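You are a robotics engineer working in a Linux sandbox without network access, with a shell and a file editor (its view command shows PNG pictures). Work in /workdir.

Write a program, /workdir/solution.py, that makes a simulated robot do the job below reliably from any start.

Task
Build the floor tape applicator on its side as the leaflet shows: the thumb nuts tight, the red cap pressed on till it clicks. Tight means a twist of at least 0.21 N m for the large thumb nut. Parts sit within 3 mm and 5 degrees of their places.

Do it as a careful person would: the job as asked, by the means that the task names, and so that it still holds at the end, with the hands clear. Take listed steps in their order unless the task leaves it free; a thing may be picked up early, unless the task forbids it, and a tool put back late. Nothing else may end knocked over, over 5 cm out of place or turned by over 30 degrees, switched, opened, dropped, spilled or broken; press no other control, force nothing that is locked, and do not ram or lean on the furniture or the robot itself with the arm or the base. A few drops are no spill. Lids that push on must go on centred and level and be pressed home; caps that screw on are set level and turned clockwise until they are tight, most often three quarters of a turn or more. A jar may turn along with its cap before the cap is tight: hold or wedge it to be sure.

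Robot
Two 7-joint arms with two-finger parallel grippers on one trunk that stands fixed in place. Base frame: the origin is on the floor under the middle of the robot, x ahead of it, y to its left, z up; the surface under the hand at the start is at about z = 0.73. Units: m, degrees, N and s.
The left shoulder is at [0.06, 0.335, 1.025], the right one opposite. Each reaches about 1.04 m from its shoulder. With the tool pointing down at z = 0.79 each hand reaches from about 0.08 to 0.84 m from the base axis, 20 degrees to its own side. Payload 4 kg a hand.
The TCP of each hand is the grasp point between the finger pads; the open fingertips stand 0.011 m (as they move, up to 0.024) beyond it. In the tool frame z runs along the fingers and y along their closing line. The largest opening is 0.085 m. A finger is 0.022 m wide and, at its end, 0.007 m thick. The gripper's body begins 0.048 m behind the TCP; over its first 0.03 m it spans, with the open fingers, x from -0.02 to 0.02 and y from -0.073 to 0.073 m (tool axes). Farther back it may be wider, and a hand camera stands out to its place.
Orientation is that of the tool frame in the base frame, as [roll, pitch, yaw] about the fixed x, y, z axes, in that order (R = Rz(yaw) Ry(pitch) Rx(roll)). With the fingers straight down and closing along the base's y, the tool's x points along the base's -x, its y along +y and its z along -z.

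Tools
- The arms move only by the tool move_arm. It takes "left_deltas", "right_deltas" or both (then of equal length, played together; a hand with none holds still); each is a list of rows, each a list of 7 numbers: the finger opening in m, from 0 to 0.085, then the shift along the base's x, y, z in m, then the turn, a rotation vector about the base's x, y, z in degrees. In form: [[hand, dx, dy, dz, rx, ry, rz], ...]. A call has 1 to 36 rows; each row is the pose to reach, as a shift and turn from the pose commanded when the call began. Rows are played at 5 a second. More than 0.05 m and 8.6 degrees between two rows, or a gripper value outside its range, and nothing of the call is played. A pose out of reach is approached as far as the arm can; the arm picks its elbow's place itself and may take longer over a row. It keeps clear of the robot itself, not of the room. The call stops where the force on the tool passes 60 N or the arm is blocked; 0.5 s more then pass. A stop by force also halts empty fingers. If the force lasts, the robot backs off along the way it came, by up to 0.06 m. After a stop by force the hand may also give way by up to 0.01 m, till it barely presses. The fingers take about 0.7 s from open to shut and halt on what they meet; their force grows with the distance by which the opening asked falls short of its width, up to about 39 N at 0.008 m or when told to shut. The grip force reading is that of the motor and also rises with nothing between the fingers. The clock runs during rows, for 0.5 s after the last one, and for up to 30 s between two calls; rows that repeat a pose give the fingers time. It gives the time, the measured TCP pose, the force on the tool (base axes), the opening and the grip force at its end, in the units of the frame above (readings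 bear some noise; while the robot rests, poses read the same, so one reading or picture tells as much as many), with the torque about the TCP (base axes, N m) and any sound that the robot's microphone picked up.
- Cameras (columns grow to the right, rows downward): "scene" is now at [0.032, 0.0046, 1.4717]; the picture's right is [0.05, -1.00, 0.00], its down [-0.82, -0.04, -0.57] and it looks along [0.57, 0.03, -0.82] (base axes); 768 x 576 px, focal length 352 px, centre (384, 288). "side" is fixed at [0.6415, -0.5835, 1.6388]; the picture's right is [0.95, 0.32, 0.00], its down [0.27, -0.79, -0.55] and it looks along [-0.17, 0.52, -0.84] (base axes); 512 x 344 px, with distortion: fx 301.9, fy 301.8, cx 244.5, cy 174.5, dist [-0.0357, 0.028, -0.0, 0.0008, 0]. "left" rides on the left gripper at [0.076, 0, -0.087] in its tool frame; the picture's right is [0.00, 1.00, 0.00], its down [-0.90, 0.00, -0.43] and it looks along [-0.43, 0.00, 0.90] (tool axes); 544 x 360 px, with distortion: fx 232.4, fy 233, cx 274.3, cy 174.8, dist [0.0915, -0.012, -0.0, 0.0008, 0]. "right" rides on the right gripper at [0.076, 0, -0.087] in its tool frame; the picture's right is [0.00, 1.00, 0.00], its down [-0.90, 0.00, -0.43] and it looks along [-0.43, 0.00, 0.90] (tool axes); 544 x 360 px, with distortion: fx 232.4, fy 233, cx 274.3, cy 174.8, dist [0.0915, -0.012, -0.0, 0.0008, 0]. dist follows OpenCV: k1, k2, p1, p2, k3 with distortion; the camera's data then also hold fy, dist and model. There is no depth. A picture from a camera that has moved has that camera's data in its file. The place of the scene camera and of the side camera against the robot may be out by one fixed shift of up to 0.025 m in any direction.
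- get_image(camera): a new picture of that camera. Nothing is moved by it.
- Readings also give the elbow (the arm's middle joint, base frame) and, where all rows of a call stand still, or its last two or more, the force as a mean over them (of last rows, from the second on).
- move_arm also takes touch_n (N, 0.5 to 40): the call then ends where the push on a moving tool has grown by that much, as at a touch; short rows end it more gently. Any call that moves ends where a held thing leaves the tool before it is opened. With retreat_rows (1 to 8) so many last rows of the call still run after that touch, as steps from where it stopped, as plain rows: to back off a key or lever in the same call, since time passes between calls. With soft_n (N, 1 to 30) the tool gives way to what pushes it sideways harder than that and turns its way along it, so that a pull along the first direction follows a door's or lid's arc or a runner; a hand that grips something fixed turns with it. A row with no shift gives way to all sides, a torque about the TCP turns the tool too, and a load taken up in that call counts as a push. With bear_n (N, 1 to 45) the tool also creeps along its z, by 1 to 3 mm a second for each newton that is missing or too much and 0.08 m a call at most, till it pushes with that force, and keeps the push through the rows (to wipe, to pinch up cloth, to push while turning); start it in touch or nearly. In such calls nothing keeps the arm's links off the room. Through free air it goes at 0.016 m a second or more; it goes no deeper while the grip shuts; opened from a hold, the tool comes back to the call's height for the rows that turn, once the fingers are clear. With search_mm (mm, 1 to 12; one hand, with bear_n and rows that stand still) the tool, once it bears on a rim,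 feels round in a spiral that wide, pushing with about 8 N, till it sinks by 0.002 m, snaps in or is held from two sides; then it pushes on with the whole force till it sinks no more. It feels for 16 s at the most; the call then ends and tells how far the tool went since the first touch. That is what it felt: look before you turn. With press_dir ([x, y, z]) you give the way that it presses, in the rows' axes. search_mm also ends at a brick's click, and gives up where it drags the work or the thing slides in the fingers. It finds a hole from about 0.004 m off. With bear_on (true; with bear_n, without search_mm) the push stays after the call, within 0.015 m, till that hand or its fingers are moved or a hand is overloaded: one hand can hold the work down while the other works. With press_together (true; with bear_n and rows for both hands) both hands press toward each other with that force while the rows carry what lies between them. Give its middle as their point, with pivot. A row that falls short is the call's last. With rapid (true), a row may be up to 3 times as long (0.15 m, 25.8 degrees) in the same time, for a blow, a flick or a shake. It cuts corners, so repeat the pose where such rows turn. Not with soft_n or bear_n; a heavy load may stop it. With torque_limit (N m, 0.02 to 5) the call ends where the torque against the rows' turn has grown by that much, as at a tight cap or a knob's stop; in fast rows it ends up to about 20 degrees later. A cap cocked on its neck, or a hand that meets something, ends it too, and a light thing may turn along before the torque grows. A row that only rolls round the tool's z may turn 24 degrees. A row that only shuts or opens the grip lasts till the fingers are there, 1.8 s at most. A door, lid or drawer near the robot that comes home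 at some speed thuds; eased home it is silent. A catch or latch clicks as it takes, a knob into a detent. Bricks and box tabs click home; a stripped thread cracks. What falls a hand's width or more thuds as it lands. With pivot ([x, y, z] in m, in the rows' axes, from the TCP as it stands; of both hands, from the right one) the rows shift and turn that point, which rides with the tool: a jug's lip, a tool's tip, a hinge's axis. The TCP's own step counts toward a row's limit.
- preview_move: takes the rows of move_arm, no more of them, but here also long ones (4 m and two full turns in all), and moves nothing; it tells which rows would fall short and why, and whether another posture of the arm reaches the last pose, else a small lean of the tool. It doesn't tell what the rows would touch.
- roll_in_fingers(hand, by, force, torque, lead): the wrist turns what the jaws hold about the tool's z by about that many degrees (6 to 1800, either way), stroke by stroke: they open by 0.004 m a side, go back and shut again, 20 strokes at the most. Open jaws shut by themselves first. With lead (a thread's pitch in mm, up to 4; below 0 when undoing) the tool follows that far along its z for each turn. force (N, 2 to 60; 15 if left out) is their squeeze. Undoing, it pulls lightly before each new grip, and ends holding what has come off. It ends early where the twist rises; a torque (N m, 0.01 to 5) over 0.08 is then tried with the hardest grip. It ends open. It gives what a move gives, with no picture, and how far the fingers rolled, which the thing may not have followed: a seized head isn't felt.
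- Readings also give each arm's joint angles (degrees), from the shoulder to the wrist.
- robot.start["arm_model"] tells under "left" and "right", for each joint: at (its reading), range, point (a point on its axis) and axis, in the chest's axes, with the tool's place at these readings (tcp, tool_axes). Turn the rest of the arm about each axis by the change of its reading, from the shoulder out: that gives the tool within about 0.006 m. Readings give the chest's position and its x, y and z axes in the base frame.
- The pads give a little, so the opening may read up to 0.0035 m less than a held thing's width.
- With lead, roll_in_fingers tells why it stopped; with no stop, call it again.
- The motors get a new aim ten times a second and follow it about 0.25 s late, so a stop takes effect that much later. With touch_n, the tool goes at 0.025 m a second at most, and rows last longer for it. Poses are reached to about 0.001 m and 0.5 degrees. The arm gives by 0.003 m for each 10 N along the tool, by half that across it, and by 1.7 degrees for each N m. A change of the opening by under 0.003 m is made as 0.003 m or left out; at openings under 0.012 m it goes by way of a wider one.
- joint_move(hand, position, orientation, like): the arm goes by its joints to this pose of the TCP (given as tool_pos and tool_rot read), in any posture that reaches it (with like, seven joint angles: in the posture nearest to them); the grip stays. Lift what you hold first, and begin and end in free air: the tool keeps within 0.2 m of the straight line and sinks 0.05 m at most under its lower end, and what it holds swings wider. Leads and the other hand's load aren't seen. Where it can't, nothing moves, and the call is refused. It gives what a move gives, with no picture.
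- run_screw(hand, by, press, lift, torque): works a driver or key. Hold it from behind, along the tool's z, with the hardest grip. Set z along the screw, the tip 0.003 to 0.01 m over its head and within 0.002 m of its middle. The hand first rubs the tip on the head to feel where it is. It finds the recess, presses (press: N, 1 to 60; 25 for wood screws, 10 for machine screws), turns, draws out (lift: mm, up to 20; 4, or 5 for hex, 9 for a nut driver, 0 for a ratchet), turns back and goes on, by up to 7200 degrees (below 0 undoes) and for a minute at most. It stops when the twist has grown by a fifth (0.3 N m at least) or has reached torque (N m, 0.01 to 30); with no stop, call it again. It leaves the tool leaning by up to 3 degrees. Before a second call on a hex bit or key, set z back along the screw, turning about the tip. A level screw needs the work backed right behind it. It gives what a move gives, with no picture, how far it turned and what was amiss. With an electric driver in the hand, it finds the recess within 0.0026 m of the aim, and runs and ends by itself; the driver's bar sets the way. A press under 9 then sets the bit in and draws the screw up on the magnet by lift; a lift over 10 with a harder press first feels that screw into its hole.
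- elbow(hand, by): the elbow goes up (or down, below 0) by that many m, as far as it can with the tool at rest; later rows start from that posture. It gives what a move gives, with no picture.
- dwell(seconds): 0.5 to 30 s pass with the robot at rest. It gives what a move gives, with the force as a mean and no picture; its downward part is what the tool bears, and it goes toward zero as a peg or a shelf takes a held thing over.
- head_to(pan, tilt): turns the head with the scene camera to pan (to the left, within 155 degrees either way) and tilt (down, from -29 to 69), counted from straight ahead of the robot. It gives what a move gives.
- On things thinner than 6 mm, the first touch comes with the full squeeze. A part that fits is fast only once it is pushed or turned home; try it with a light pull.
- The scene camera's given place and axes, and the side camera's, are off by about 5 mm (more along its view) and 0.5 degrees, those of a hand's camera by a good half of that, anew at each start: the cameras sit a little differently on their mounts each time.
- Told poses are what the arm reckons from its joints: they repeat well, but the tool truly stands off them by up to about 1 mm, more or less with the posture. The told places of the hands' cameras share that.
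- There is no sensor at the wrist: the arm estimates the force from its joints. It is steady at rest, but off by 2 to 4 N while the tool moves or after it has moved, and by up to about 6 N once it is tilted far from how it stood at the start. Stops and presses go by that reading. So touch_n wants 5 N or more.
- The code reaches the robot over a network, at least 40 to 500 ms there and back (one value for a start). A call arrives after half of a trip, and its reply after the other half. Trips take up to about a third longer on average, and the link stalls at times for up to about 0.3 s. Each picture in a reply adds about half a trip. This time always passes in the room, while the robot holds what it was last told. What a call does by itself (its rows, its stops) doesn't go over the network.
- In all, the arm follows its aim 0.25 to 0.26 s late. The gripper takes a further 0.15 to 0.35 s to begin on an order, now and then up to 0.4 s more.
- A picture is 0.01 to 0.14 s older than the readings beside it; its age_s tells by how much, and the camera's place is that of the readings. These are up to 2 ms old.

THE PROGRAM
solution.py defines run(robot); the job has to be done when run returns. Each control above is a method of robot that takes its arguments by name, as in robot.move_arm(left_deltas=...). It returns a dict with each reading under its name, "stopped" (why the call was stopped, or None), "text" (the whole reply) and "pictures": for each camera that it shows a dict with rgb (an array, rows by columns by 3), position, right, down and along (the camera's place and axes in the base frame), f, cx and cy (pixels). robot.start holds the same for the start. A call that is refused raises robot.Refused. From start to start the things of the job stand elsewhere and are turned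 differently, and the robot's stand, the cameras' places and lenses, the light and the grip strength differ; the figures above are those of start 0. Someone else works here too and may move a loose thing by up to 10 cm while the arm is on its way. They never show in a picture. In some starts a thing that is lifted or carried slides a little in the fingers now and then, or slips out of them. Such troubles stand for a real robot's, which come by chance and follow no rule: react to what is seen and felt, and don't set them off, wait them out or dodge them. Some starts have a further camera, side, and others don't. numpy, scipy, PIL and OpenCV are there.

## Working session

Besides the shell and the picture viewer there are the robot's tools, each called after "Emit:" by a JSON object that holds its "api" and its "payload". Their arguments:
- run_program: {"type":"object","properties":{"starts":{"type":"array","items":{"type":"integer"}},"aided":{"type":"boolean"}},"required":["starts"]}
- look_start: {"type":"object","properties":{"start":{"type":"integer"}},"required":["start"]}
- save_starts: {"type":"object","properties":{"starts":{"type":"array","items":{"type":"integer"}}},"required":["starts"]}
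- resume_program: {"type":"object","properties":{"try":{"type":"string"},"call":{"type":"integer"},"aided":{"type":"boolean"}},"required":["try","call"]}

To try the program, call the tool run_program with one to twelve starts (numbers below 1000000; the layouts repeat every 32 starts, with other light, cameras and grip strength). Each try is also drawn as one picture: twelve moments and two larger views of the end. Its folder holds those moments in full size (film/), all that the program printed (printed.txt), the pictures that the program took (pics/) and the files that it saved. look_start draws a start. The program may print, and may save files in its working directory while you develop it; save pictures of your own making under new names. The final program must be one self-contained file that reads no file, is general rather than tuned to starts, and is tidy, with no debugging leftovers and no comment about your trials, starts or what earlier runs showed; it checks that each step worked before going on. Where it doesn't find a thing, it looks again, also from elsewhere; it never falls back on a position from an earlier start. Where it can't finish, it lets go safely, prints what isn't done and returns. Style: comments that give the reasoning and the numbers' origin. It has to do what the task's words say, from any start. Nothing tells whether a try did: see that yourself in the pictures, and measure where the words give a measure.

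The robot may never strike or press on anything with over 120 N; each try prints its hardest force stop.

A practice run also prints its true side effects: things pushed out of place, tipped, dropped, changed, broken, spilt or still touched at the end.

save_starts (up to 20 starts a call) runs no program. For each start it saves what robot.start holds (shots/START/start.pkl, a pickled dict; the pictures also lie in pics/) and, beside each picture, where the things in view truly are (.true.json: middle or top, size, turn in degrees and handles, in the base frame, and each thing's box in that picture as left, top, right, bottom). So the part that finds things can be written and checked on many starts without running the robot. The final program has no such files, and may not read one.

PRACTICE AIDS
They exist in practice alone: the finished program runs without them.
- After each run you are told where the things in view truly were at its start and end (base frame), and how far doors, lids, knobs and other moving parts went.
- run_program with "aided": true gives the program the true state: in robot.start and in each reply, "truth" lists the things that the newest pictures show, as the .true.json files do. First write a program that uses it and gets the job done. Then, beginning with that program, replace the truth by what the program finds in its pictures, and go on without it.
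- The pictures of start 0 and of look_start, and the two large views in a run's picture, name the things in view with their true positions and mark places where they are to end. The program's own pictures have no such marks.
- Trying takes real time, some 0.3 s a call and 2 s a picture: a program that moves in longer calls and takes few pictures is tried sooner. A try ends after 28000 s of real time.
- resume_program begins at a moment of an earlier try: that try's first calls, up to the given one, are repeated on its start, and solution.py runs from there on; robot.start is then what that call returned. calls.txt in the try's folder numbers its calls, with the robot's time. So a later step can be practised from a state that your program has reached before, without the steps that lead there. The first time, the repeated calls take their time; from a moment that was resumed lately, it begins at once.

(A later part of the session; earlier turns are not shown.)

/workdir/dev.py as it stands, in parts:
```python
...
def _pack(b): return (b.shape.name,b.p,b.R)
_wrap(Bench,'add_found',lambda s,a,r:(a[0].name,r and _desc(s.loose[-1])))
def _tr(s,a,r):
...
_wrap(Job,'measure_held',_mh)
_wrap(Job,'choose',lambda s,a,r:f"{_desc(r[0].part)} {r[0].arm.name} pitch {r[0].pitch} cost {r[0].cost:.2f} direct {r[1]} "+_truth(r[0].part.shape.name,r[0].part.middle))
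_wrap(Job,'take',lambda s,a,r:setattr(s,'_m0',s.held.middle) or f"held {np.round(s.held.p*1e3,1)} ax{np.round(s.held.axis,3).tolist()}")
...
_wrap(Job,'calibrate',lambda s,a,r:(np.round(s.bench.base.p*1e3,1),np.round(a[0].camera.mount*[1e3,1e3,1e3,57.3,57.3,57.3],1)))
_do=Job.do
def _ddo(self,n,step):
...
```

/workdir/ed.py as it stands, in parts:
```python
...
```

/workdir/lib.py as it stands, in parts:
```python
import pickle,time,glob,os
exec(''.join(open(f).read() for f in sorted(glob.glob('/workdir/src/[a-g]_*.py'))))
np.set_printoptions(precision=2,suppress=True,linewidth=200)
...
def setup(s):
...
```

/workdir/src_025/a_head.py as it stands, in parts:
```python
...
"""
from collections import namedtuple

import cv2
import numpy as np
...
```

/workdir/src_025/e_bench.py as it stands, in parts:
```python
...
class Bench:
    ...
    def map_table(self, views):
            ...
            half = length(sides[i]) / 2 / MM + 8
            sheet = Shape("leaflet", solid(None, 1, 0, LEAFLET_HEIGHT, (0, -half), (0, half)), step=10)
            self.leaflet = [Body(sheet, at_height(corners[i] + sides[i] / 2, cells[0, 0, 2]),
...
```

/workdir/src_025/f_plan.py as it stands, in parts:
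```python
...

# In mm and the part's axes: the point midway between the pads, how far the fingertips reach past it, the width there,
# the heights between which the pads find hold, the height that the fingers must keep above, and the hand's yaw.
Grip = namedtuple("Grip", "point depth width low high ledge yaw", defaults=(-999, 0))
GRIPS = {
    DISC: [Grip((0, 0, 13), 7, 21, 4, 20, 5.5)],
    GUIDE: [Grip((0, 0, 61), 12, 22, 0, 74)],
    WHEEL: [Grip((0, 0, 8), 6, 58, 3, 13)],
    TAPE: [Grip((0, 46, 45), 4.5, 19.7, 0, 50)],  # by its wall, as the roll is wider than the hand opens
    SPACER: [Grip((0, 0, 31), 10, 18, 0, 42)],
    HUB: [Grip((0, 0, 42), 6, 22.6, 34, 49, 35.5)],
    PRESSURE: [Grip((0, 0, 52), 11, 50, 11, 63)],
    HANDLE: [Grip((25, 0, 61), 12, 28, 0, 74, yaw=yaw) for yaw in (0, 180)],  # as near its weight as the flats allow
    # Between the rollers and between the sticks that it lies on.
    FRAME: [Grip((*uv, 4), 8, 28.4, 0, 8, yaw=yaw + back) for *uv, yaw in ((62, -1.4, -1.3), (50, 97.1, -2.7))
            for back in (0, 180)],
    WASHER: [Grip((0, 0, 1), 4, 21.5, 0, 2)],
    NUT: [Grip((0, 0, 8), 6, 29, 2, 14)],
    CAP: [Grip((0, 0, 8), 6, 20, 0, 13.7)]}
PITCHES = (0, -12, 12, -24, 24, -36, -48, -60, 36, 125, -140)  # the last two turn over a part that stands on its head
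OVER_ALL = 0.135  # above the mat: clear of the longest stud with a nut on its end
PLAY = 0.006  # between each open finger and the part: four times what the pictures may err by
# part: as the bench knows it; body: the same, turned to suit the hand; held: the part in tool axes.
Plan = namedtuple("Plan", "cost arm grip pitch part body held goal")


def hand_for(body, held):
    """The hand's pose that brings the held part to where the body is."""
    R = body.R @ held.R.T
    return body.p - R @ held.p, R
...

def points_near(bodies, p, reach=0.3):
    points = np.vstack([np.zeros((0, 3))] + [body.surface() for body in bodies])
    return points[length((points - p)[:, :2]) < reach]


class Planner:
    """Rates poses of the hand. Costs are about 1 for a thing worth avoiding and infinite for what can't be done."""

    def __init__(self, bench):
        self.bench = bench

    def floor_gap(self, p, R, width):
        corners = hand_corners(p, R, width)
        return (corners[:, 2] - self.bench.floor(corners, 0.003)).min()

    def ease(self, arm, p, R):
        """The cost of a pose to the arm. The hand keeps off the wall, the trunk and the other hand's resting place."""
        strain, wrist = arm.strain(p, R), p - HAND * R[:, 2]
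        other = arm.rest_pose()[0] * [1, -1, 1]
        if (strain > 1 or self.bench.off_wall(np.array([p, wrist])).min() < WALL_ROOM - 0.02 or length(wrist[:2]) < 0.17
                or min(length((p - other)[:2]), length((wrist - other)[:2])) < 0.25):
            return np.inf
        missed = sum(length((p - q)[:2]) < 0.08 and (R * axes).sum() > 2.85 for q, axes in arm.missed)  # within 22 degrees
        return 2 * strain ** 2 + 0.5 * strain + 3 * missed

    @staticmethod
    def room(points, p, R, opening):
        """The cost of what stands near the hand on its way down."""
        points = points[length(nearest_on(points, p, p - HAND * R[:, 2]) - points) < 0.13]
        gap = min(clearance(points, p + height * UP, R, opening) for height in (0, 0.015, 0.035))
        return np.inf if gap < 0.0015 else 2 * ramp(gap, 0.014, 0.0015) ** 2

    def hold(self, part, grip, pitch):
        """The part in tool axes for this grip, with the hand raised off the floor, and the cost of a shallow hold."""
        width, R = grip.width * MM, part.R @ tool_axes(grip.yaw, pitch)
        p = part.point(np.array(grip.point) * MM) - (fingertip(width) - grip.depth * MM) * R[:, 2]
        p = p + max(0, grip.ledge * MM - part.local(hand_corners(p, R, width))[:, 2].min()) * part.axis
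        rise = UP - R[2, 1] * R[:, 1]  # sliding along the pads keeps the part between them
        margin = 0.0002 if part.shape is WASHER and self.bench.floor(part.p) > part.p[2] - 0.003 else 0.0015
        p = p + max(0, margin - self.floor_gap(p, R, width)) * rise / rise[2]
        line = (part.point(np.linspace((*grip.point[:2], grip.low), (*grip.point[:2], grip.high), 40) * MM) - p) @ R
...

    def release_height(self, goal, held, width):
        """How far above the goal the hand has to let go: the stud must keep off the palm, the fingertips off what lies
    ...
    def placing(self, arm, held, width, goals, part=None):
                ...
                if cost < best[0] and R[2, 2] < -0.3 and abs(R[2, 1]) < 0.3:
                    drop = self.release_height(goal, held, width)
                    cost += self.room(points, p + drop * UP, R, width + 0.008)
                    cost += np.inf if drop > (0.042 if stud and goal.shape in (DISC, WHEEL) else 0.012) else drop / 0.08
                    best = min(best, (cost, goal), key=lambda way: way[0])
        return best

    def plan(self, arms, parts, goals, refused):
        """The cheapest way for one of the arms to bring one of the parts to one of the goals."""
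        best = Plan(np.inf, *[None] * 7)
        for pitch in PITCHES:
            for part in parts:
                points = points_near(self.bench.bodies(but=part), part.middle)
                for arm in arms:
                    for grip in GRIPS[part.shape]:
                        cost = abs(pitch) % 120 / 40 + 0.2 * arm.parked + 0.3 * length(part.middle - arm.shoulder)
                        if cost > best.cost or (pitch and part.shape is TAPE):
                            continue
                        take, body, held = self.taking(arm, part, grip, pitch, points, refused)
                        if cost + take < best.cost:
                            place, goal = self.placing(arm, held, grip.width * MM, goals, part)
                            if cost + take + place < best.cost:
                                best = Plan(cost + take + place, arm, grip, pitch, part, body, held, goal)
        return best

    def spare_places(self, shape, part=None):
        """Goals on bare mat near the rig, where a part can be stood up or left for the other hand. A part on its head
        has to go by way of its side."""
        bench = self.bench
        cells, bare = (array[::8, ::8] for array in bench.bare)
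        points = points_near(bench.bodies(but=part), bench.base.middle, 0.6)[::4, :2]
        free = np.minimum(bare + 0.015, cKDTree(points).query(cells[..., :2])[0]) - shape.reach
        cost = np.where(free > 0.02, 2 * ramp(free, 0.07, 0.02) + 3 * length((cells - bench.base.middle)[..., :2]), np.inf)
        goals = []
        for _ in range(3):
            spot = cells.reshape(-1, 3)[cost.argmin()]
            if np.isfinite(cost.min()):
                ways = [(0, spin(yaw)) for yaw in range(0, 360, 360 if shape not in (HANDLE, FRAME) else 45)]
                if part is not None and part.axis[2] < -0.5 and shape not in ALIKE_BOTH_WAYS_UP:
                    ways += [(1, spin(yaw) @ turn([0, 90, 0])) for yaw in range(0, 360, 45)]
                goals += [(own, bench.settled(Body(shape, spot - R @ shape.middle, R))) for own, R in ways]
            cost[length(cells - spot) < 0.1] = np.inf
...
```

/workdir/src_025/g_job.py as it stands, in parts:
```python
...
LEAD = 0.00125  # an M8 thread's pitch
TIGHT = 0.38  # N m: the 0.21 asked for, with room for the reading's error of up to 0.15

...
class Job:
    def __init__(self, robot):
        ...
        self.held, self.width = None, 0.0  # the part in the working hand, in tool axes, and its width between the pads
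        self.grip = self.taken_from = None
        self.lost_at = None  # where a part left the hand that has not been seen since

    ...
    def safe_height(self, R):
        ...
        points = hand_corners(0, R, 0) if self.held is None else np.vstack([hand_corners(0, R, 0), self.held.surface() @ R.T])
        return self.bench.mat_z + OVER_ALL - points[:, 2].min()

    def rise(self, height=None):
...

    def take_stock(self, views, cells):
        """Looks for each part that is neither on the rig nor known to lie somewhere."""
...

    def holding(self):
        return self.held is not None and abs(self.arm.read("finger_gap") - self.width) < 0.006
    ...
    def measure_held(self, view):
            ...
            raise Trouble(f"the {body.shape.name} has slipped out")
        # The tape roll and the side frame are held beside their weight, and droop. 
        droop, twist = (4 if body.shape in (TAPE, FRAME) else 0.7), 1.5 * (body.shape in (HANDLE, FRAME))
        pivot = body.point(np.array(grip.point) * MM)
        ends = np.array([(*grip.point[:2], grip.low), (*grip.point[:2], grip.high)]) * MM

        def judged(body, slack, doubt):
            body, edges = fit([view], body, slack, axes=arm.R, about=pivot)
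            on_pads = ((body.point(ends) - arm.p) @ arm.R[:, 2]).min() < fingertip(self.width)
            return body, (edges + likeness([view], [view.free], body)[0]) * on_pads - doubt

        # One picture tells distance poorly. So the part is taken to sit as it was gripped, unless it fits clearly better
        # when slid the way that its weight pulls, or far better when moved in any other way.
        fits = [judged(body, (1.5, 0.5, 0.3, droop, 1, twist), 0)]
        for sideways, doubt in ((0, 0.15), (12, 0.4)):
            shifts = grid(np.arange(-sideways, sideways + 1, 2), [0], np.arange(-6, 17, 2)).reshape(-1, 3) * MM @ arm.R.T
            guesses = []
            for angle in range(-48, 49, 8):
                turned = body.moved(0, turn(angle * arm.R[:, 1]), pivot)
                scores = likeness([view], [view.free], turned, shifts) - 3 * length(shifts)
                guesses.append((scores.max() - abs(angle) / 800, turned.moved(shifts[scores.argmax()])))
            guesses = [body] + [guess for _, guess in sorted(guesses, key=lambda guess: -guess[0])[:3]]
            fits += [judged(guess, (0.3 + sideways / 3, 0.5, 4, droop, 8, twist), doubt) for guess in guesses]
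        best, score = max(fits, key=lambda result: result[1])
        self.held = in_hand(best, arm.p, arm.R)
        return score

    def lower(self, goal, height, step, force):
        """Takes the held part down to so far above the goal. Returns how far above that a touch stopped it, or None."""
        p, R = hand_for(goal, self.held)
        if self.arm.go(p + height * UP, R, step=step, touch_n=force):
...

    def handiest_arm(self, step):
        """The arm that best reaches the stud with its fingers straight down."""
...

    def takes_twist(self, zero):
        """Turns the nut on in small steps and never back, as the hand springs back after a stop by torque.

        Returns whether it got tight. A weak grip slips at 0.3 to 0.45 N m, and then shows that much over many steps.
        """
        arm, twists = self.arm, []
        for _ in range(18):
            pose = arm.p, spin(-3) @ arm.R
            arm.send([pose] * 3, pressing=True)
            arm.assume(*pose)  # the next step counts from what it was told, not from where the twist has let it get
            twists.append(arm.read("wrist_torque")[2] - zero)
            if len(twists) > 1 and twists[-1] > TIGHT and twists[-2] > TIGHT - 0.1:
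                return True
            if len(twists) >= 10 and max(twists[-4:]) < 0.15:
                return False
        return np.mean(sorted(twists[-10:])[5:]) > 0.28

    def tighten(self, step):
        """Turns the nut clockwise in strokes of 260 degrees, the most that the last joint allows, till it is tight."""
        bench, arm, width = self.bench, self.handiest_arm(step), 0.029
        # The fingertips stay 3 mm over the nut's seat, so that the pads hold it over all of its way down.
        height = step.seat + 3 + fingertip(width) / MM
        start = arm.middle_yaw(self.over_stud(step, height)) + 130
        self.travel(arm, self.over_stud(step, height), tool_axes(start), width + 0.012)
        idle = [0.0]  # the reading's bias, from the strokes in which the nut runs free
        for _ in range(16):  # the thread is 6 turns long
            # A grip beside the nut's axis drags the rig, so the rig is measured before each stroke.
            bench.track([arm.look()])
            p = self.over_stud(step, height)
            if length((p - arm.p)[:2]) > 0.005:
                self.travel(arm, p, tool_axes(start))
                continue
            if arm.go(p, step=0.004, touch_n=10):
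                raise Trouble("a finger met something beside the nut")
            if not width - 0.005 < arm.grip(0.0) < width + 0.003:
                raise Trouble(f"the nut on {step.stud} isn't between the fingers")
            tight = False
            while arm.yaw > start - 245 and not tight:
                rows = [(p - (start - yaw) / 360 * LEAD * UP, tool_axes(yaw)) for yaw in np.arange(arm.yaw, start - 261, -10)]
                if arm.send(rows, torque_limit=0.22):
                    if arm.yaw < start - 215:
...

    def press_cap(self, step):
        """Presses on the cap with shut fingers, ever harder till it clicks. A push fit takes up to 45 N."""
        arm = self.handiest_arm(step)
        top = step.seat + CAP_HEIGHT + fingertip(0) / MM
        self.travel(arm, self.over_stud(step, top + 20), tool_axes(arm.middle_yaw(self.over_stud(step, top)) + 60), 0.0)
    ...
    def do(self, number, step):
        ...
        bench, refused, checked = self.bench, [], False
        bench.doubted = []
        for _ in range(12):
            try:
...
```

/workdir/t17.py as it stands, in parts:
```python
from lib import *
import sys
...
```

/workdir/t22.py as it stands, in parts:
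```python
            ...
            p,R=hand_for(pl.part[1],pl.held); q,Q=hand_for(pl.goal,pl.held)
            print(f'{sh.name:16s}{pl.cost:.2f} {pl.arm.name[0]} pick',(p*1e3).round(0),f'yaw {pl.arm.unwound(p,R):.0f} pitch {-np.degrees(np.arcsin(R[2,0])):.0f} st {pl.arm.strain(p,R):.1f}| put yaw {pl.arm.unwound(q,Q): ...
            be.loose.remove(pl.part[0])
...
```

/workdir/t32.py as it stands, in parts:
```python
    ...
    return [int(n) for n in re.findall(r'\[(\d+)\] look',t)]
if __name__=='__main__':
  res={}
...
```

```bash
cd /workdir && export OMP_NUM_THREADS=1; sed -i "s#'src/#'#g" x.py && python3 x.py && cat > x.py <<'E'
from ed import *
between('f_plan.py','# In mm and the part','def hand_for','''# In mm and the part's axes: the point midway between the pads, how far the fingertips reach past it, the width there,
# the heights between which the pads find hold, the height that the fingers must keep above, the hand's yaw, the play
# between each open finger and the part (four times what the pictures may err by) and what it costs to choose this grip.
Grip = namedtuple("Grip", "point depth width low high ledge yaw play cost", defaults=(-999, 0, 6, 0))
GRIPS = {
    DISC: [Grip((0, 0, 13), 7, 21, 4, 20, 5.5)],
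    GUIDE: [Grip((0, 0, 61), 12, 22, 0, 74), Grip((0, 0, 37), 12, 22, 0, 74, cost=2)],
    WHEEL: [Grip((0, 0, 8), 6, 58, 3, 13)],
    TAPE: [Grip((0, 46, 45), 4.5, 19.7, 0, 50)],  # by its wall, as the roll is wider than the hand opens
    SPACER: [Grip((0, 0, 31), 10, 18, 0, 42), Grip((0, 0, 38), 6, 18, 0, 42, cost=2)],
    HUB: [Grip((0, 0, 42), 6, 22.6, 34, 49, 35.5)],
    PRESSURE: [Grip((0, 0, 52), 11, 50, 11, 63)],
    HANDLE: [Grip((x, 0, 61), 12, 28, 0, 74, yaw=yaw, cost=cost)  # best as near its weight as the flats allow
             for x, cost in ((25, 0), (5, 2)) for yaw in (0, 180)],
    # Between the rollers and between the sticks that it lies on; failing that, on the other two bars.
    FRAME: [Grip((u, v, 4), 8, 28.4, 0, 8, yaw=yaw + back, cost=cost) for back in (0, 180) for u, v, yaw, cost in
            ((62, -1.4, -1.3, 0), (50, 97.1, -2.7, 0), (-5, 50, 95.7, 3), (137.5, 45.5, -49.4, 3))],
    WASHER: [Grip((0, 0, 1), 4, 21.5, 0, 2)],
    NUT: [Grip((0, 0, 8), 6, 29, 2, 14)],
    CAP: [Grip((0, 0, 8), 6, 20, 0, 13.7)]}
MAKESHIFTS = ((0, 6, 0), (3, 6, 1.5), (0, 3, 1.5), (4, 3, 2.5), (8, 3, 3.5))  # where room is short: less depth, play, cost
PITCHES = (0, -12, 12, -24, 24, -36, -48, -60, 36, 125, -140)  # the last two turn over a part that stands on its head
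OVER_ALL = 0.135  # above the mat: clear of the longest stud with a nut on its end
# part: as the bench knows it; body: the same, turned to suit the hand; held: the part in tool axes.
Plan = namedtuple("Plan", "cost arm grip pitch part body held goal")


''')
between('f_plan.py','def points_near','    def release_height','''def points_near(bodies, p, reach=0.3):
    points = np.vstack([np.zeros((0, 3))] + [body.surface() for body in bodies])
    return points[length((points - p)[:, :2]) < reach]


def along_pads(R):
    """The way up that keeps a part between the pads, as long as it takes to rise by 1."""
    way = UP - R[2, 1] * R[:, 1]
    return way / way[2]


class Planner:
    """Rates poses of the hand. Costs are about 1 for a thing worth avoiding and infinite for what can't be done."""

    def __init__(self, bench):
        self.bench = bench

    def floor_gap(self, p, R, width):
        corners = hand_corners(p, R, width)
        return (corners[:, 2] - self.bench.floor(corners, 0.003)).min()

    def ease(self, arm, p, R):
        """The cost of a pose to the arm. The hand keeps off the wall, the trunk and the other hand's resting place."""
        strain, wrist = arm.strain(p, R), p - HAND * R[:, 2]
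        other = arm.rest_pose()[0] * [1, -1, 1]
        if (strain > 1 or self.bench.off_wall(np.array([p, wrist])).min() < WALL_ROOM - 0.02 or length(wrist[:2]) < 0.17
                or min(length((p - other)[:2]), length((wrist - other)[:2])) < 0.25):
            return np.inf
        # A pose within 80 mm and 22 degrees of one that the arm fell short of is better left alone.
        missed = sum(length((p - q)[:2]) < 0.08 and (R * axes).sum() > 2.85 for q, axes in arm.missed)
        return 2 * strain ** 2 + 0.5 * strain + 3 * missed

    @staticmethod
    def room(points, p, R, opening):
        """The cost of what stands near the hand on its way down."""
        points = points[length(nearest_on(points, p, p - HAND * R[:, 2]) - points) < 0.13]
        gap = 1.0
        for height in (0, 0.015, 0.035, 0.06, 0.085):
            points = points[points[:, 2] > p[2] + height - 0.045]
            gap = min(gap, clearance(points, p + height * along_pads(R), R, opening))
            if gap < 0.0015:
                return np.inf
        return 2 * ramp(gap, 0.014, 0.0015) ** 2

    def lies_flat(self, part):
        """Whether this is a washer on the floor or on the rig, where the fingertips can't reach past it."""
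        return part.shape is WASHER and abs(part.axis[2]) > 0.97 and (
            part.middle[2] - self.bench.floor(part.middle) < 0.005 or self.bench.sunk(part, -0.004 * UP) > 0.2)

    def hold(self, part, grip, pitch, flat=False):
        """The part in tool axes for this grip, with the hand raised off the floor, and the cost of a shallow hold."""
        width, R = grip.width * MM, part.R @ tool_axes(grip.yaw, pitch)
        p = part.point(np.array(grip.point) * MM) - (fingertip(width) - grip.depth * MM) * R[:, 2]
        if flat:
            # The pads' ends are too blunt for a flat washer. Their corners take it, with the hand pitched by half a
            # right angle and the corners under its middle.
            corner = R @ [-0.011 * np.sign(R[2, 0]), 0, fingertip(width)]
            return in_hand(part, part.middle - MM * UP - corner, R), 0 if 0.62 < abs(R[2, 0]) < 0.8 else np.inf
        p = p + max(0, grip.ledge * MM - part.local(hand_corners(p, R, width))[:, 2].min()) * part.axis
        p = p + max(0, 0.0015 - self.floor_gap(p, R, width)) * along_pads(R)
        line = (part.point(np.linspace((*grip.point[:2], grip.low), (*grip.point[:2], grip.high), 40) * MM) - p) @ R
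        height = grip.high - grip.low
        touching = height * ((abs(line[:, 0]) < 0.009) & (abs(line[:, 2] - fingertip(width) + 0.0185) < 0.0185)).mean()
        return in_hand(part, p, R), np.inf if touching < min(4, 0.6 * height) else 2 * ramp(touching, min(height, 11), 0)

    def taking(self, arm, part, grip, pitch, points, refused, limit):
        """The cheapest way to take the part at this pitch: (cost, the part as turned for it, the part in tool axes)."""
        best, flat = (limit, None, None), self.lies_flat(part)
        points = points[points[:, 2] > part.middle[2] + 0.002] if flat else points
        for body in lookalikes(part):
            R = body.R @ tool_axes(grip.yaw, pitch)
            if R[2, 2] > -0.3 or abs(R[2, 1]) > 0.65:
                continue
            held, cost = self.hold(body, grip, pitch, flat)
            p = hand_for(body, held)[0]
            cost += 3 * abs(R[2, 1]) + abs(arm.unwound(p, R) - arm.yaw) / 1000
            cost += sum(1.5 * ramp(abs(R[:, 1] @ axes[:, 1]), 0.7, 0.95)
                        for place, axes in refused if length(place - p) < 0.02)
            cost += self.ease(arm, p, R) if cost < best[0] else 0
            if cost < best[0]:
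                cost += self.room(points, p, R, (grip.width + 2 * grip.play) * MM)
                best = min(best, (cost, body, held), key=lambda way: way[0])
        return best

''')
between('f_plan.py','                    drop = self.release_height','    def spare_places','''                    drop = self.release_height(goal, held, width)
                    cost += self.room(points, p + drop * UP, R, width + 0.008)
                    # A flat part may slide down a long stud, while the cap is to be set on its short one.
                    most = 0.012 if not stud else {DISC: 0.042, WHEEL: 0.042, CAP: 0.003, NUT: 0.004}.get(goal.shape, 0.012)
                    best = min(best, (np.inf if drop > most else cost + drop / 0.08, goal), key=lambda way: way[0])
        return best

    def plan(self, arms, parts, goals, refused, limit=np.inf):
        """The cheapest way for one of the arms to bring one of the parts to one of the goals."""
        best = Plan(limit, *[None] * 7)
        points = {part: points_near(self.bench.bodies(but=part), part.middle) for part in parts}
        for (less, play, extra), pitch, part, arm in product(MAKESHIFTS, PITCHES, parts, arms):
            for grip in GRIPS[part.shape] if part.shape is not TAPE or not pitch else ():
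                grip = grip._replace(depth=grip.depth - less, play=play)
                cost = extra + grip.cost + min(abs(pitch), 180 - abs(pitch)) / 40
                cost += 0.2 * arm.parked + 0.3 * length(part.middle - arm.shoulder)
                if cost > best.cost:
                    continue
                take, body, held = self.taking(arm, part, grip, pitch, points[part], refused, best.cost - cost)
                if body:
                    place, goal = self.placing(arm, held, grip.width * MM, goals, part)
                    if cost + take + place < best.cost:
                        best = Plan(cost + take + place, arm, grip, pitch, part, body, held, goal)
        return best if best.arm else None

    def pushing(self, arms, part):
        """For a part that can't be gripped: the best push with shut fingers toward more room, as (arm, start, end, R)."""
        bench, own = self.bench, part.surface()
        points = points_near(bench.bodies(but=part), part.middle)
        plan, low, top = cKDTree(points[points[:, 2] > own[:, 2].min() + 0.004, :2]), own[:, 2].min(), own[:, 2].max()
        shifts = [far * spin(angle)[:, 0] for angle in range(0, 360, 20) for far in (0.015, 0.03, 0.05)]
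        shifts = [shift for shift in shifts if bench.within_work(part.middle + 2 * shift)
                  and max(bench.sunk(part, share * shift) for share in (0.3, 0.6, 1)) < bench.sunk(part) + 0.02]
        best = (np.inf, None)
        for cost, i in sorted((6 * ramp(plan.query((part.middle + shift)[:2])[0] - part.shape.reach, 0.04, -0.02)
                               + 10 * length(shift), i) for i, shift in enumerate(shifts)):
            for z, pitch, yaw in product((low + 0.002, (low + top) / 2, top - 0.004), (0, -25, 25), range(0, 360, 30)):
                R, own_cost = tool_axes(yaw, pitch), cost + abs(pitch) / 40 + (z - low) / (top - low)
                start = at_height(part.middle, z - hand_corners(0, R, 0)[:, 2].min()) - at_height(fingertip(0) * R[:, 2], 0)
                ease, arm = min(((self.ease(arm, start, R), arm) for arm in arms), key=lambda pair: pair[0])
                if own_cost + ease < best[0] and z > low:
                    while clearance(own, start, R, 0) < 0.002:
                        start = start - 0.002 * unit(shifts[i])
                    own_cost += ease + max(self.room(points, start + share * shifts[i], R, 0) for share in (0, 0.5, 1))
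                    best = min(best, (own_cost, (arm, start, start + shifts[i], R)), key=lambda way: way[0])
        return best[1]

''')
sub('a_head.py','from collections import namedtuple\n','from collections import namedtuple\nfrom itertools import product\n')

sub('g_job.py','''TIGHT = 0.38  # N m: the 0.21 asked for, with room for the reading's error of up to 0.15''',
 '''TIGHT = 0.33  # N m: the 0.21 asked for, and twice the scatter of a mean of three readings''',
 '''        self.grip = self.taken_from = None
''','''        self.grip = self.gripped = self.taken_from = None
        self.sweeps = 0  # searches of half the table that the step may still make
''',
 '''        return self.bench.mat_z + OVER_ALL - points[:, 2].min()
''','''        tops = [body.surface()[:, 2].max() + 0.02 for body in self.bench.loose]  # a fallen part may lie on the studs
        return max([self.bench.mat_z + OVER_ALL, *tops]) - points[:, 2].min()
''')
between('g_job.py','    def take_stock','    def holding','''    def take_stock(self, views, cells, fallen=False):
        """Looks for each part that is neither on the rig nor known to lie somewhere. Returns whether all are known."""
        bench, complete = self.bench, True
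        for shape in RESTS:
            known = [body.shape for body in bench.loose + bench.mounted].count(shape)
            missing = [step.shape for step in STEPS].count(shape) - known
            complete &= all(bench.add_found(shape, views, cells, fallen) for _ in range(missing))
        return complete

    def handiest_arm(self, p):
        """The arm that best reaches a place with its fingers straight down."""
        return min(self.arms, key=lambda arm: arm.strain(p, tool_axes(arm.middle_yaw(p))) + 0.3 * arm.parked
                   + min(self.planner.ease(arm, p, tool_axes(arm.middle_yaw(p))), 9))

    def look_round(self, near):
        """Looks for what has fallen or been moved near a place: from three sides, and if need be from three more."""
        bench, views = self.bench, []
        for centre, yaws in ((near, (-110, 0, 110)), ((near + bench.base.middle) / 2, (125, 55, -55))):
            arm = self.handiest_arm(at_height(centre, bench.mat_z + 0.21))
            for yaw in arm.side * arm.middle_yaw(centre) + np.array(yaws):
                # The camera looks back under the hand, and has the place in its middle from 50 mm further out.
                views.append(self.look_from(arm, 0.21 * UP - 0.05 * spin(yaw)[:, 0], yaw, centre=centre))
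            if length((centre - bench.base.middle)[:2]) < 0.16:
                bench.track(views)
            bench.refresh(views, near, 0.15)
            if self.take_stock(views, cells_round(at_height(near, bench.mat_z), 0.24), fallen=True):
                return

    def parts_like(self, shape):
        """The loose parts of this kind. If none is known, both arms look all over the table, and then further out."""
        bench = self.bench
        while not any(body.shape is shape for body in bench.loose):
            if not self.sweeps:
                raise Lost(f"no {shape.name} is to be found")
            self.sweeps -= 1
            arm = self.arm if self.sweeps % 2 else next(arm for arm in self.arms if arm is not self.arm)
            views = [self.look_from(arm, (0, 0, 0.22), yaw) for yaw in (90, 180, 270)]
            bench.track(views)
            views += self.sweep(arm, 0.08 * (self.sweeps // 2 % 2))
            bench.refresh(views, bench.base.middle, 1.0)
            self.take_stock(views, bench.whole_table(), fallen=True)
        return [body for body in bench.loose if body.shape is shape]

    # Taking a part ----------------------------------------------------------------------------------------------------

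    def choose(self, step, refused):
        """A plan straight to the stud or, where that is much worse, to a spare place. Returns it and which it is."""
        bench, planner, parts = self.bench, self.planner, self.parts_like(step.shape)
        goal = bench.base.carry(seat_of(step)).moved(FREE_TRAVEL.get(step.shape, 0) * UP)
        # One that lies on the rig or against it goes first, before it is in the way.
        rig = cKDTree(points_near(bench.rig(), bench.base.middle)[:, :2])
        parts = [part for part in parts if rig.query(part.surface()[:, :2])[0].min() < 0.025] or parts
        plan = planner.plan(self.arms, parts, [(0, goal)], refused)
        for part in parts if not plan or plan.cost > 4 else ():
            places = planner.spare_places(step.shape, part)
            spare = planner.plan(self.arms, [part], places, refused, plan.cost - 2 if plan else np.inf)
            if spare:
                return spare, False
        if not plan:
            self.nudge(parts[0])
            raise Trouble(f"there was no room to grip the {step.shape.name}")
        return plan, True

    def nudge(self, part):
        """Pushes a part toward more room with the shut fingers, if a look from nearby bears out that it is there."""
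        bench = self.bench
        self.look_round(part.middle)
        same = [body for body in bench.loose if body.shape is part.shape and length(body.middle - part.middle) < 0.006]
        for part in same[:1]:
            push = self.planner.pushing(self.arms, part)
            if not push:
                bench.loose.remove(part)
                bench.doubted.append(part)  # it may be something else
                return
            arm, start, end, R = push
            self.travel(arm, start, R, 0.0)
            self.forget(part)
            arm.go(start + 0.025 * UP, R, step=0.02)
            if not arm.go(start, step=0.004, touch_n=8):
                arm.go(end, step=0.003, touch_n=8)
                arm.go(arm.p + 0.003 * unit(start - end))

    def forget(self, part):
        """For a part that is about to be touched: if anything goes wrong, it has to be looked for anew."""
        self.bench.loose.remove(part)
        self.lost_at = part.middle

    def fetch(self, step, refused):
        """Takes the step's part so that it can go on its stud, standing it up or handing it over on the way if need be."""
        aim = view = None
        for _ in range(12):
            plan, direct = self.choose(step, refused)
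            p, R = hand_for(plan.body, plan.held)
            if view and plan.arm is self.arm and length(plan.part.middle - aim) < 0.02:
                self.take(plan, view, refused)
                if direct:
                    return plan.goal
                self.set_down(plan.goal)
                view = None
            else:
                self.travel(plan.arm, p, R, min(plan.grip.width * MM + 0.03, FULL_OPEN))
                aim, view, known = plan.part.middle, plan.arm.look(), len(self.bench.loose)
                self.bench.refresh([view], aim, 0.14)
                if len(self.bench.loose) < known:
                    self.look_round(aim)
                    view = None
                    if not any(length(body.middle - aim) < 0.1 for body in self.bench.loose if body.shape is step.shape):
                        self.bench.doubted.append(plan.part)
        raise Trouble(f"the {step.shape.name} doesn't stay where it was seen")

    def take(self, plan, view, refused):
        arm, bench, name = plan.arm, self.bench, plan.part.shape.name
        width, (p, R) = plan.grip.width * MM, hand_for(plan.body, plan.held)
        opening, up = min(width + 2 * plan.grip.play * MM, FULL_OPEN), along_pads(R)
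        if length(turn_vector(R @ arm.R.T)) > 8 or length((p - arm.p)[:2]) > 0.025:
            self.travel(arm, p, R)
        # A last look from just above, as it may have been moved meanwhile.
        over = plan.body.surface()[:, 2].max() + 0.012 - hand_corners(p, R, width)[:, 2].min()
        self.forget(plan.part)
        if length((p - bench.base.middle)[:2]) < 0.2:
            arm.go(p + up * (arm.p[2] - p[2]), R, opening)  # among the studs it has to come straight down
        arm.go(p + over * up, R, opening, step=0.03)
        close = arm.look()
        body, score = bench.measure(plan.body, [close], bench.bodies())
        # The hand's shadow dulls the colours, so less is asked of this picture.
        if score < FOUND - 0.2 or length(body.middle - plan.body.middle) > 0.008 or body.axis @ plan.body.axis < 0.9:
            raise Trouble(f"the {name} isn't where it was")
        body = bench.measure(plan.body, [view, close], bench.bodies())[0]
        flat = self.planner.lies_flat(plan.part)
        if flat:
            body = body.moved(0, turn(swing(body.axis, plan.body.axis)))
        p, R = hand_for(body, self.planner.hold(body, plan.grip, plan.pitch, flat)[0])
        refused.append((p, R))  # until the grip has worked
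        arm.go(p + (over - 0.008) * up, R)
        if arm.go(p + flat * 0.001 * UP, step=0.004, touch_n=8) and not flat:
            if arm.p[2] - p[2] > 0.002:
                raise Trouble(f"a finger met something beside the {name}")
            arm.go(p + 0.001 * up)
        if flat:
            arm.send([(arm.p, arm.R)] * 8, bear_n=10, press_dir=[0, 0, -1])
            arm.opening = 0.0
            shut_at = arm.bear([(arm.p, arm.R)] * 7, 10)
            body = body.moved((shut_at[2] - p[2]) * UP)  # the touch tells its height better than the pictures
        else:
            arm.grip(0.0)
            shut_at = arm.p
        gap = float(arm.read("finger_gap"))
        if not width - 0.005 < gap < width + 0.003:  # the pads give by up to 3.5 mm
            arm.grip(max(opening, min(gap + 0.006, FULL_OPEN)))
            raise Trouble(f"the fingers shut to {gap / MM:.0f} mm on the {name}")
        refused.pop()
        self.held = self.gripped = in_hand(body, shut_at, arm.R)
        self.grip, self.width, self.taken_from, self.lost_at = plan.grip, width, body, None
        arm.go(arm.p + 0.012 * UP, step=0.004)

''')
between('g_job.py','        # The tape roll and the side frame are held','    def lower(self','''        # The tape roll and the side frame are held beside their weight, and droop.
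        droop, twist = (4 if body.shape in (TAPE, FRAME) else 0.7), 1.5 * (body.shape in (HANDLE, FRAME))
        pivot = body.point(np.array(grip.point) * MM)
        ends = np.array([(*grip.point[:2], grip.low), (*grip.point[:2], grip.high)]) * MM
        mask = view.unexplained(self.bench.bodies(), body)

        def judged(guess, slack, doubt):
            guess, edges = fit([view], guess, slack, axes=arm.R, about=pivot)
            on_pads = ((guess.point(ends) - arm.p) @ arm.R[:, 2]).min() < fingertip(self.width) + MM
            return guess, (edges + likeness([view], [mask], guess)[0]) * on_pads - doubt

        # One picture tells distance poorly. So the part is taken to sit as it was gripped or last seen, unless it fits
        # clearly better when slid the way that its weight pulls, or far better when moved in any other way.
        fits = [judged(guess, (1.5, 0.5, 0.3, droop, 1, twist), doubt)
                for guess, doubt in ((body, 0), (from_hand(self.gripped, arm.p, arm.R), 0.1))]
        for sideways, doubt in ((0, 0.15), (12, 0.4)):
            shifts = grid(np.arange(-sideways, sideways + 1, 2), [0], np.arange(-6, 17, 2)).reshape(-1, 3) * MM @ arm.R.T
            guesses = []
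            for angle in range(-48, 49, 8):
                turned = body.moved(0, turn(angle * arm.R[:, 1]), pivot)
                scores = likeness([view], [mask], turned, shifts) - 3 * length(shifts)
                guesses.append((scores.max() - abs(angle) / 800, angle, turned.moved(shifts[scores.argmax()])))
            for _, angle, guess in [(0, 0, body)] + sorted(guesses, key=lambda guess: -guess[0])[:3]:
                fits.append(judged(guess, (0.3 + sideways / 3, 0.5, 4, droop, 8, twist), doubt + abs(angle) / 250))
        best, score = max(fits, key=lambda result: result[1])
        self.held = in_hand(best if score > 0.6 else fits[0][0], arm.p, arm.R)
        return score

''')
between('g_job.py','    def handiest_arm(self, step)','    def press_cap','''    def takes_twist(self, zero):
        """Turns the nut on in small steps and never back, as the hand springs back after a stop by torque.

        Returns whether it got tight. Single readings scatter by up to 0.1 N m, and each step adds 0.045 N m. A weak
        grip slips at 0.3 to 0.45 N m, and then shows that much over many steps.
        """
        arm, twists, reached = self.arm, [], 0
        for _ in range(24):
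            pose = arm.p, spin(-3) @ arm.R
            arm.send([pose] * 3, pressing=True)
            arm.assume(*pose)  # the next step counts from what it was told, not from where the twist has let it get
            twists.append(arm.read("wrist_torque")[2] - zero)
            reached += len(twists) > 2 and np.mean(twists[-3:]) > TIGHT
            if reached == 2:
                return True
            if len(twists) >= 8 and np.mean(twists[-5:]) < 0.1:
                return False
        return np.mean(twists[-12:]) > 0.26

    def tighten(self, step):
        """Turns the nut clockwise in strokes of 260 degrees, the most that the last joint allows, till it is tight."""
        bench, arm, width = self.bench, self.handiest_arm(self.over_stud(step, 160)), 0.029
        # The fingertips stay 3 mm over the nut's seat, so that the pads hold it over all of its way down.
        height = step.seat + 3 + fingertip(width) / MM
        start = arm.middle_yaw(self.over_stud(step, height)) + 130
        self.travel(arm, self.over_stud(step, height), tool_axes(start), width + 0.012)
        idle = []  # readings of the twist with open fingers, for its bias
        for _ in range(16):  # the thread is 6 turns long
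            idle.append(arm.read("wrist_torque")[2])
            # A grip beside the nut's axis drags the rig, so the rig is measured before each stroke.
            bench.track([arm.look()])
            p = self.over_stud(step, height)
            if length((p - arm.p)[:2]) > 0.005:
                self.travel(arm, p, tool_axes(start))
                continue
            if arm.go(p, step=0.004, touch_n=10):
                raise Trouble("a finger met something beside the nut")
            idle.append(arm.read("wrist_torque")[2])
            if not width - 0.005 < arm.grip(0.0) < width + 0.003:
                raise Trouble(f"the nut on {step.stud} isn't between the fingers")
            tight = False
            while arm.yaw > start - 245 and not tight:
                yaws = np.arange(arm.yaw, start - 261, -10)
                if arm.send([(p - (start - yaw) / 360 * LEAD * UP, tool_axes(yaw)) for yaw in yaws], torque_limit=0.24):
                    if arm.yaw < start - 200:
                        break  # too near the joint's stop to go on in steps
                    tight = self.takes_twist(np.mean(idle))
            arm.grip(width + 0.012)
            if tight:
                return
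            idle.append(arm.read("wrist_torque")[2])
            arm.send([(p, tool_axes(yaw)) for yaw in np.linspace(arm.yaw, start, 16)])
        raise Trouble(f"the nut on {step.stud} doesn't get tight")

''')
sub('g_job.py','''        arm = self.handiest_arm(step)
        top =''','''        arm = self.handiest_arm(self.over_stud(step, 160))
        top =''',
'''        bench.doubted = []
        for _ in range(12):''','''        bench.doubted, self.sweeps = [], 6
        for _ in range(14):''')
E
python3 x.py && ./build.sh && cat > t37.py <<'E'
from rl import *
import sys
class R0: pass
def mkarms(b,run):
    st=pickle.load(open('shots/1/start.pkl','rb')); r=R0(); r.start=st
    A=[Arm(r,'left'),Arm(r,'right')]
    for a in A: a.assume(*a.rest_pose()); a.yaw=a.unwound(a.p,a.R); a.parked=True
    return A
def case(run,n,shape,ns,near,show=True):
    b,V,D=restore(run,n); views=[V(k) for k in ns]; near=np.array(near)*MM
    same=[x for x in b.loose if x.shape is shape]
    T=[t for k in ns for t in (D[k]['truth'] or []) if shape.name.split()[-1] in t['name']]
    t=min(T,key=lambda t:length(np.array(t['centre'])-near)) if T else None
    gone=[x for x in same if not any(length(x.middle-np.array(q['centre']))<0.01 for q in T)] or same
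    b.loose.remove(min(gone,key=lambda x:length(x.middle-near)))
    b.track(views); t0=time.time(); body,sc=b.find(shape,views,cells_round(at_height(near,b.mat_z),0.24),b.bodies(),True)
    print(run,shape.name,round(sc,2),body.middle*1e3,'tilt',round(angle_between(body.axis,UP)),'truth',t and (t['centre'],t['tilt']),f'{time.time()-t0:.1f}s')
    b.loose.append(body); P=Planner(b); A=mkarms(b,run); goal=b.base.carry(seat_of(STEPS[n])).moved(FREE_TRAVEL.get(shape,0)*UP)
    for name,goals in (('direct',[(0,goal)]),('spare',P.spare_places(shape,body))):
        t0=time.time(); pl=P.plan(A,[body],goals,[]); print('  ',name,pl and (round(pl.cost,2),pl.arm.name,pl.pitch,pl.grip.point,pl.grip.depth,pl.grip.play,hand_for(pl.body,pl.held)[1][2]),f'{time.time()-t0:.1f}s')
    t0=time.time(); pu=P.pushing(A,body); print('   push',pu and (pu[1]*1e3,(pu[2]-pu[1])*1e3,pu[3][2]),f'{time.time()-t0:.1f}s')
    return [crop(v,body.middle,[body],40,3) for v in views[:3]]
if __name__=='__main__':
    ims=case('025_start6',4,SPACER,(150,152,154),(528,70,900))+case('025_start14',2,WHEEL,(110,112,114),(440,50,900))+case('025_start8',4,SPACER,(172,174,176),(537,0,800))+case('025_start0',13,CAP,(341,343,346),(647,-238,800))
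    mont(ims,6,'v/a.png',list(range(len(ims))))
E
python3 t37.py
```

```text
025_start6 spacer 1.06 [557.8   27.11 755.48] tilt 101 truth ([0.557, 0.029, 0.756], 69) 2.4s
   direct None 3.6s
   spare None 3.6s
   push (array([566.33,  33.95, 791.03]), array([-14.1 ,  -5.13,   0.  ]), array([ 0.42,  0.  , -0.91])) 14.5s
025_start14 wheel 1.5 [473.62  62.22 760.09] tilt 1 truth ([0.474, 0.062, 0.76], 0) 2.9s
   direct (np.float64(1.91), 'left', 0, (0, 0, 8), 6, 6, array([ 0.02, -0.02, -1.  ])) 1.7s
   spare (np.float64(1.43), 'right', 0, (0, 0, 8), 6, 6, array([ 0.02, -0.02, -1.  ])) 0.9s
   push (array([465.98,  18.89, 784.38]), array([ 8.68, 49.24,  0.  ]), array([ 0.,  0., -1.])) 5.9s
025_start8 spacer 1.32 [528.14   8.97 790.18] tilt 18 truth ([0.534, 0.011, 0.789], 0) 2.7s
   direct (np.float64(3.3), 'left', -24, (0, 0, 31), 10, 6, array([ 0.46,  0.3 , -0.84])) 2.1s
   spare (np.float64(3.27), 'left', -24, (0, 0, 31), 10, 6, array([ 0.46,  0.3 , -0.84])) 2.1s
   push (array([558.21,  30.18, 816.83]), array([-46.98, -17.1 ,   0.  ]), array([ 0.42,  0.  , -0.91])) 30.2s
025_start0 red cap 1.53 [ 550.88 -208.86  750.78] tilt 180 truth None 2.1s
   direct None 0.9s
   spare (np.float64(2.73), 'right', -140, (0, 0, 8), 6, 6, array([-0.64,  0.  , -0.77])) 1.6s
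   push (array([ 524.57, -218.44,  770.21]), array([14.1 ,  5.13,  0.  ]), array([ 0.,  0., -1.])) 2.3s
```

View /workdir/v/a.png

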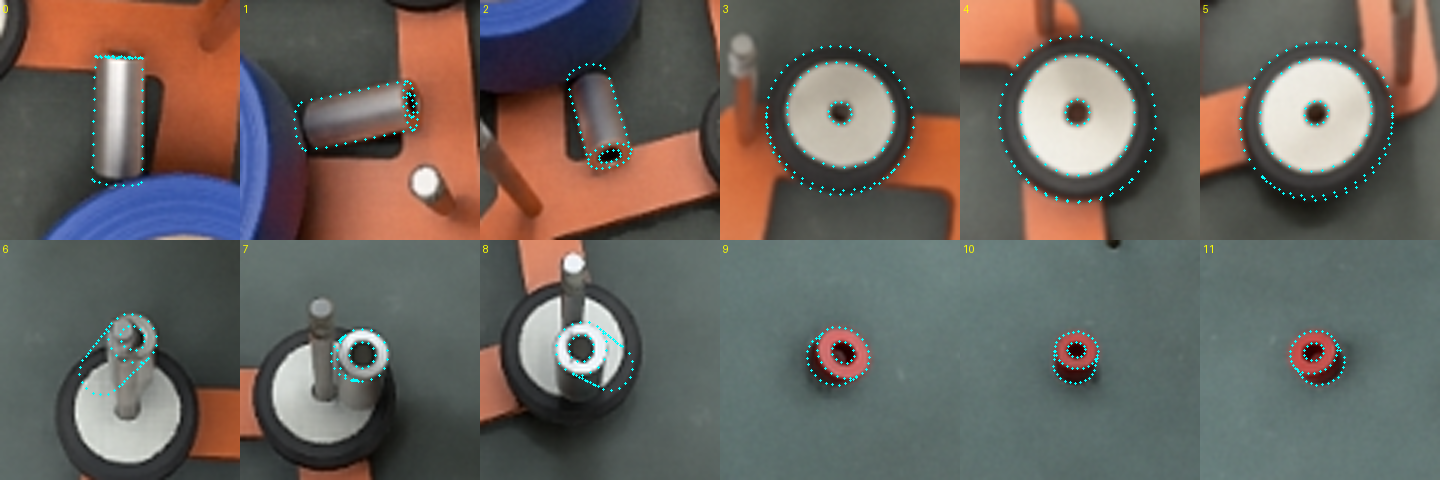

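```bash
cd /workdir && export OMP_NUM_THREADS=1; cat > drop.py <<'E'

# ---- dev only: lets go of parts at random moments, to test the recovery ----
_D=dict(k=None,job=None,rng=None,seen=set()); _SALT=1; _PDROP=0.42
_take0=Job.take
def _take(self,plan,view,refused):
    _D['k']=None; _take0(self,plan,view,refused); _D['job']=self
    if _D['rng'] is None: _D['rng']=np.random.default_rng(int(abs(np.array(self.robot.start['left_tool_pos'])).sum()*1e5)+_SALT)
    n=len(self.bench.mounted); first=n not in _D['seen']; _D['seen'].add(n)
    if first and _D['rng'].random()<_PDROP*(0.6 if plan.part.shape in(WASHER,NUT) else 1): _D['k']=int(_D['rng'].integers(6,38))
Job.take=_take
_send0=Arm.send
def _send(self,poses,pressing=False,**g):
    j=_D['job']
    if g or pressing or j is None or j.held is None: _D['k']=None
    if _D['k'] is not None:
        k=_D['k']; _D['k']-=len(poses)
        if _D['k']<0:
            _D['k']=None; poses=(list(poses)+[poses[-1]]*3)[:k+3][:36]
            rows=[[float(x) for x in (self.opening if i<k else min(j.width+0.012,FULL_OPEN),*(p-self.p),*turn_vector(R@self.R.T))] for i,(p,R) in enumerate(poses)]
            self.call('move_arm',**{self.name+'_deltas':rows}); self.assume(*self.measured()); self.yaw=self.unwound(self.p,self.R)
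            dlog('!!! DROP',j.held.shape.name); self.grip(0.0); raise Trouble('dev drop')
    return _send0(self,poses,pressing,**g)
Arm.send=_send
E
python3 - <<'E'
s=open('/workdir/dev.py').read()
s=s.replace("(a[0].name,r and _desc(s.loose[-1])))","(a[0].name,r and (_note(held=_pack(s.loose[-1])),_desc(s.loose[-1]),_truth(a[0].name,s.loose[-1].middle))[1:] or _truth(a[0].name,np.zeros(3))))")
s=s.replace("pitch {r[0].pitch} cost","pitch {r[0].pitch} d{r[0].grip.depth} p{r[0].grip.play} cost")
s=s.replace("_do=Job.do","_wrap(Planner,'pushing',lambda s,a,r:r and (np.round(r[1]*1e3),np.round((r[2]-r[1])*1e3)))\n_do=Job.do")
open('/workdir/dev.py','w').write(s)
E
sed -n '/def do(self/,$p' src/g_job.py | head -5; timeout 550 python3 t17.py 6 9 14 8
```

```text
    def do(self, number, step):
        """Does one step, going on from whatever state a mishap leaves."""
        bench, refused, checked = self.bench, [], False
        bench.doubted, self.sweeps = [], 6
        for _ in range(14):

6 frame 1.90/3s oller 1.59/2s andle 1.32/7s  disc 1.87/2s wheel 1.87/1s wheel 1.80/1s asher 1.83/1s asher 1.79/0s asher 1.78/0s b nut 1.63/2s
  spacer          0.95 [782.  38. 739.] tilt 90 (array([  10.1, -165.2,    1.2]), 90) 1.9s

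9 frame 1.78/3s  roll 1.62/2s l hub 1.65/6s oller 1.45/2s andle 1.24/10s  disc 1.70/5s wheel 1.74/2s wheel 1.62/1s oller 1.41/2s
  red cap         1.64 [ 680. -419.  739.] tilt 180 [] 2.3s
 asher 1.37/1s asher 1.33/1s asher 1.32/1s b nut 1.57/2s b nut 1.49/2s
  thumb nut       1.30 [536. 333. 753.] tilt 90 (array([-34.7, 458.4,   6.3]), 0) 1.8s

  spacer          1.08 [722. -51. 738.] tilt 90 (array([  80.1, -213.3,  -23.3]), 0) 2.2s

14 frame 1.83/3s oller 1.53/1s andle 1.16/5s  disc 1.86/2s wheel 1.56/1s wheel 1.52/1s asher 1.78/1s asher 1.73/0s asher 1.62/0s b nut 1.49/2s pacer 1.08/2s
8 frame 1.89/3s  roll 1.47/2s l hub 1.64/6s oller 1.41/2s andle 1.34/6s
  spool disc      1.05 [ 678. -331.  755.] tilt 155 (array([-0.5, -1.1,  4.5]), 0) 4.4s
 wheel 1.83/2s wheel 1.81/2s
  guide roller    1.18 [890.  74. 742.] tilt 90 (array([370.8, 393.8, -35.1]), 0) 2.4s

  red cap         1.54 [ 768. -466.  748.] tilt 0 [] 2.3s
 asher 1.41/1s asher 1.41/1s asher 1.36/1s b nut 1.53/2s b nut 1.42/2s
  thumb nut       1.12 [ 698. -306.  748.] tilt 0 (array([-68.9,  12.3,   1. ]), 0) 1.9s
 pacer 1.54/2s
```

```bash
cd /workdir && export OMP_NUM_THREADS=1; sed "s#/workdir/src/\[#/workdir/src_025/[#" lib.py > lib_old.py; sed 's/from lib /from lib_old /' t17.py > t17o.py; timeout 550 python3 t17o.py 6 9 8
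```

```text
6 frame 1.90/3s oller 1.59/2s andle 1.32/7s  disc 1.87/2s wheel 1.87/1s wheel 1.80/1s asher 1.83/1s asher 1.79/0s asher 1.78/0s b nut 1.63/2s pacer 1.14/1s
9 frame 1.78/3s  roll 1.62/2s l hub 1.65/6s oller 1.45/2s andle 1.24/10s  disc 1.70/4s wheel 1.74/2s wheel 1.62/2s oller 1.41/2s
  red cap         1.43 [ 680. -419.  738.] tilt 2 [] 2.2s
 asher 1.37/1s asher 1.33/1s asher 1.32/1s b nut 1.57/3s b nut 1.49/2s b nut 1.29/2s pacer 1.40/1s
8 frame 1.89/3s  roll 1.47/2s l hub 1.64/6s oller 1.41/2s andle 1.34/6s  disc 1.56/4s wheel 1.83/2s wheel 1.81/2s oller 1.27/2s
  red cap         1.55 [ 768. -466.  748.] tilt 0 [] 2.3s
 asher 1.41/1s asher 1.41/1s asher 1.36/1s b nut 1.53/2s b nut 1.50/2s b nut 1.42/1s pacer 1.54/2s
```

```bash
cd /workdir && export OMP_NUM_THREADS=1; sed -i 's/solid(None, 1, 0, LEAFLET_HEIGHT/solid("white", 1, 0, LEAFLET_HEIGHT/' src/e_bench.py rl.py; cat > t38.py <<'E'
from lib import *
be,views,B=setup(8)
for sh in (FRAME,TAPE,HUB,PRESSURE,HANDLE): be.add_found(sh,views,be.whole_table())
for g in be.guesses(DISC,views,be.whole_table(),be.bodies(),0):
    g=be.settled(g); b,s=be.measure(g,views,be.bodies()); print(g.middle*1e3,round(angle_between(g.axis,UP)),b.middle*1e3,round(angle_between(b.axis,UP)),round(s,2),be.sunk(g),be.sunk(b))
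E
python3 t38.py
```

```text
[ 678.06 -330.22  750.96] 0 [ 679.27 -329.91  747.69] 0 1.56 0.0 0.8628005657708628
[798.06 229.78 750.1 ] 12 [797.02 231.87 750.1 ] 12 0.66 0.0 0.0
[760.06 315.78 750.96] 0 [768.46 319.77 750.96] 0 0.57 0.0 0.0
[758.06 331.78 750.96] 0 [764.49 332.91 750.96] 0 0.65 0.0 0.0
[ 678.06 -334.22  754.54] 155 [ 677.53 -331.06  754.54] 155 1.05 0.0 0.0
[ 678.06 -334.22  754.54] 155 [ 679.67 -330.04  743.37] 163 0.98 0.0 0.13295615275813297
[778.06 219.78 754.43] 155 [778.91 215.32 754.43] 155 0.68 0.0 0.0
[778.06 219.78 754.54] 155 [793.68 221.33 751.27] 163 0.54 0.0 0.0
[750.06 311.78 754.54] 155 [749.25 311.66 754.54] 155 0.69 0.0 0.0
[750.06 311.78 754.54] 155 [752.9  320.54 754.54] 155 0.56 0.0 0.0
[ 670.06 -304.22  754.54] 155 [ 675.22 -323.4   746.35] 171 0.58 0.0 0.04667609618104668
[ 670.06 -304.22  754.54] 155 [ 676.81 -323.94  747.63] 140 0.56 0.0 0.24045261669024046
[ 680.06 -336.22  750.96] 180 [ 680.31 -333.53  739.32] 176 1.14 0.0 0.08062234794908062
[780.06 219.78 750.96] 180 [790.3  222.11 750.96] 180 0.6 0.0 0.0
[752.06 311.78 750.96] 180 [766.98 314.84 750.96] 180 0.57 0.0 0.0
[746.06 327.78 750.96] 180 [751.99 319.71 750.96] 180 0.55 0.0 0.0
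```

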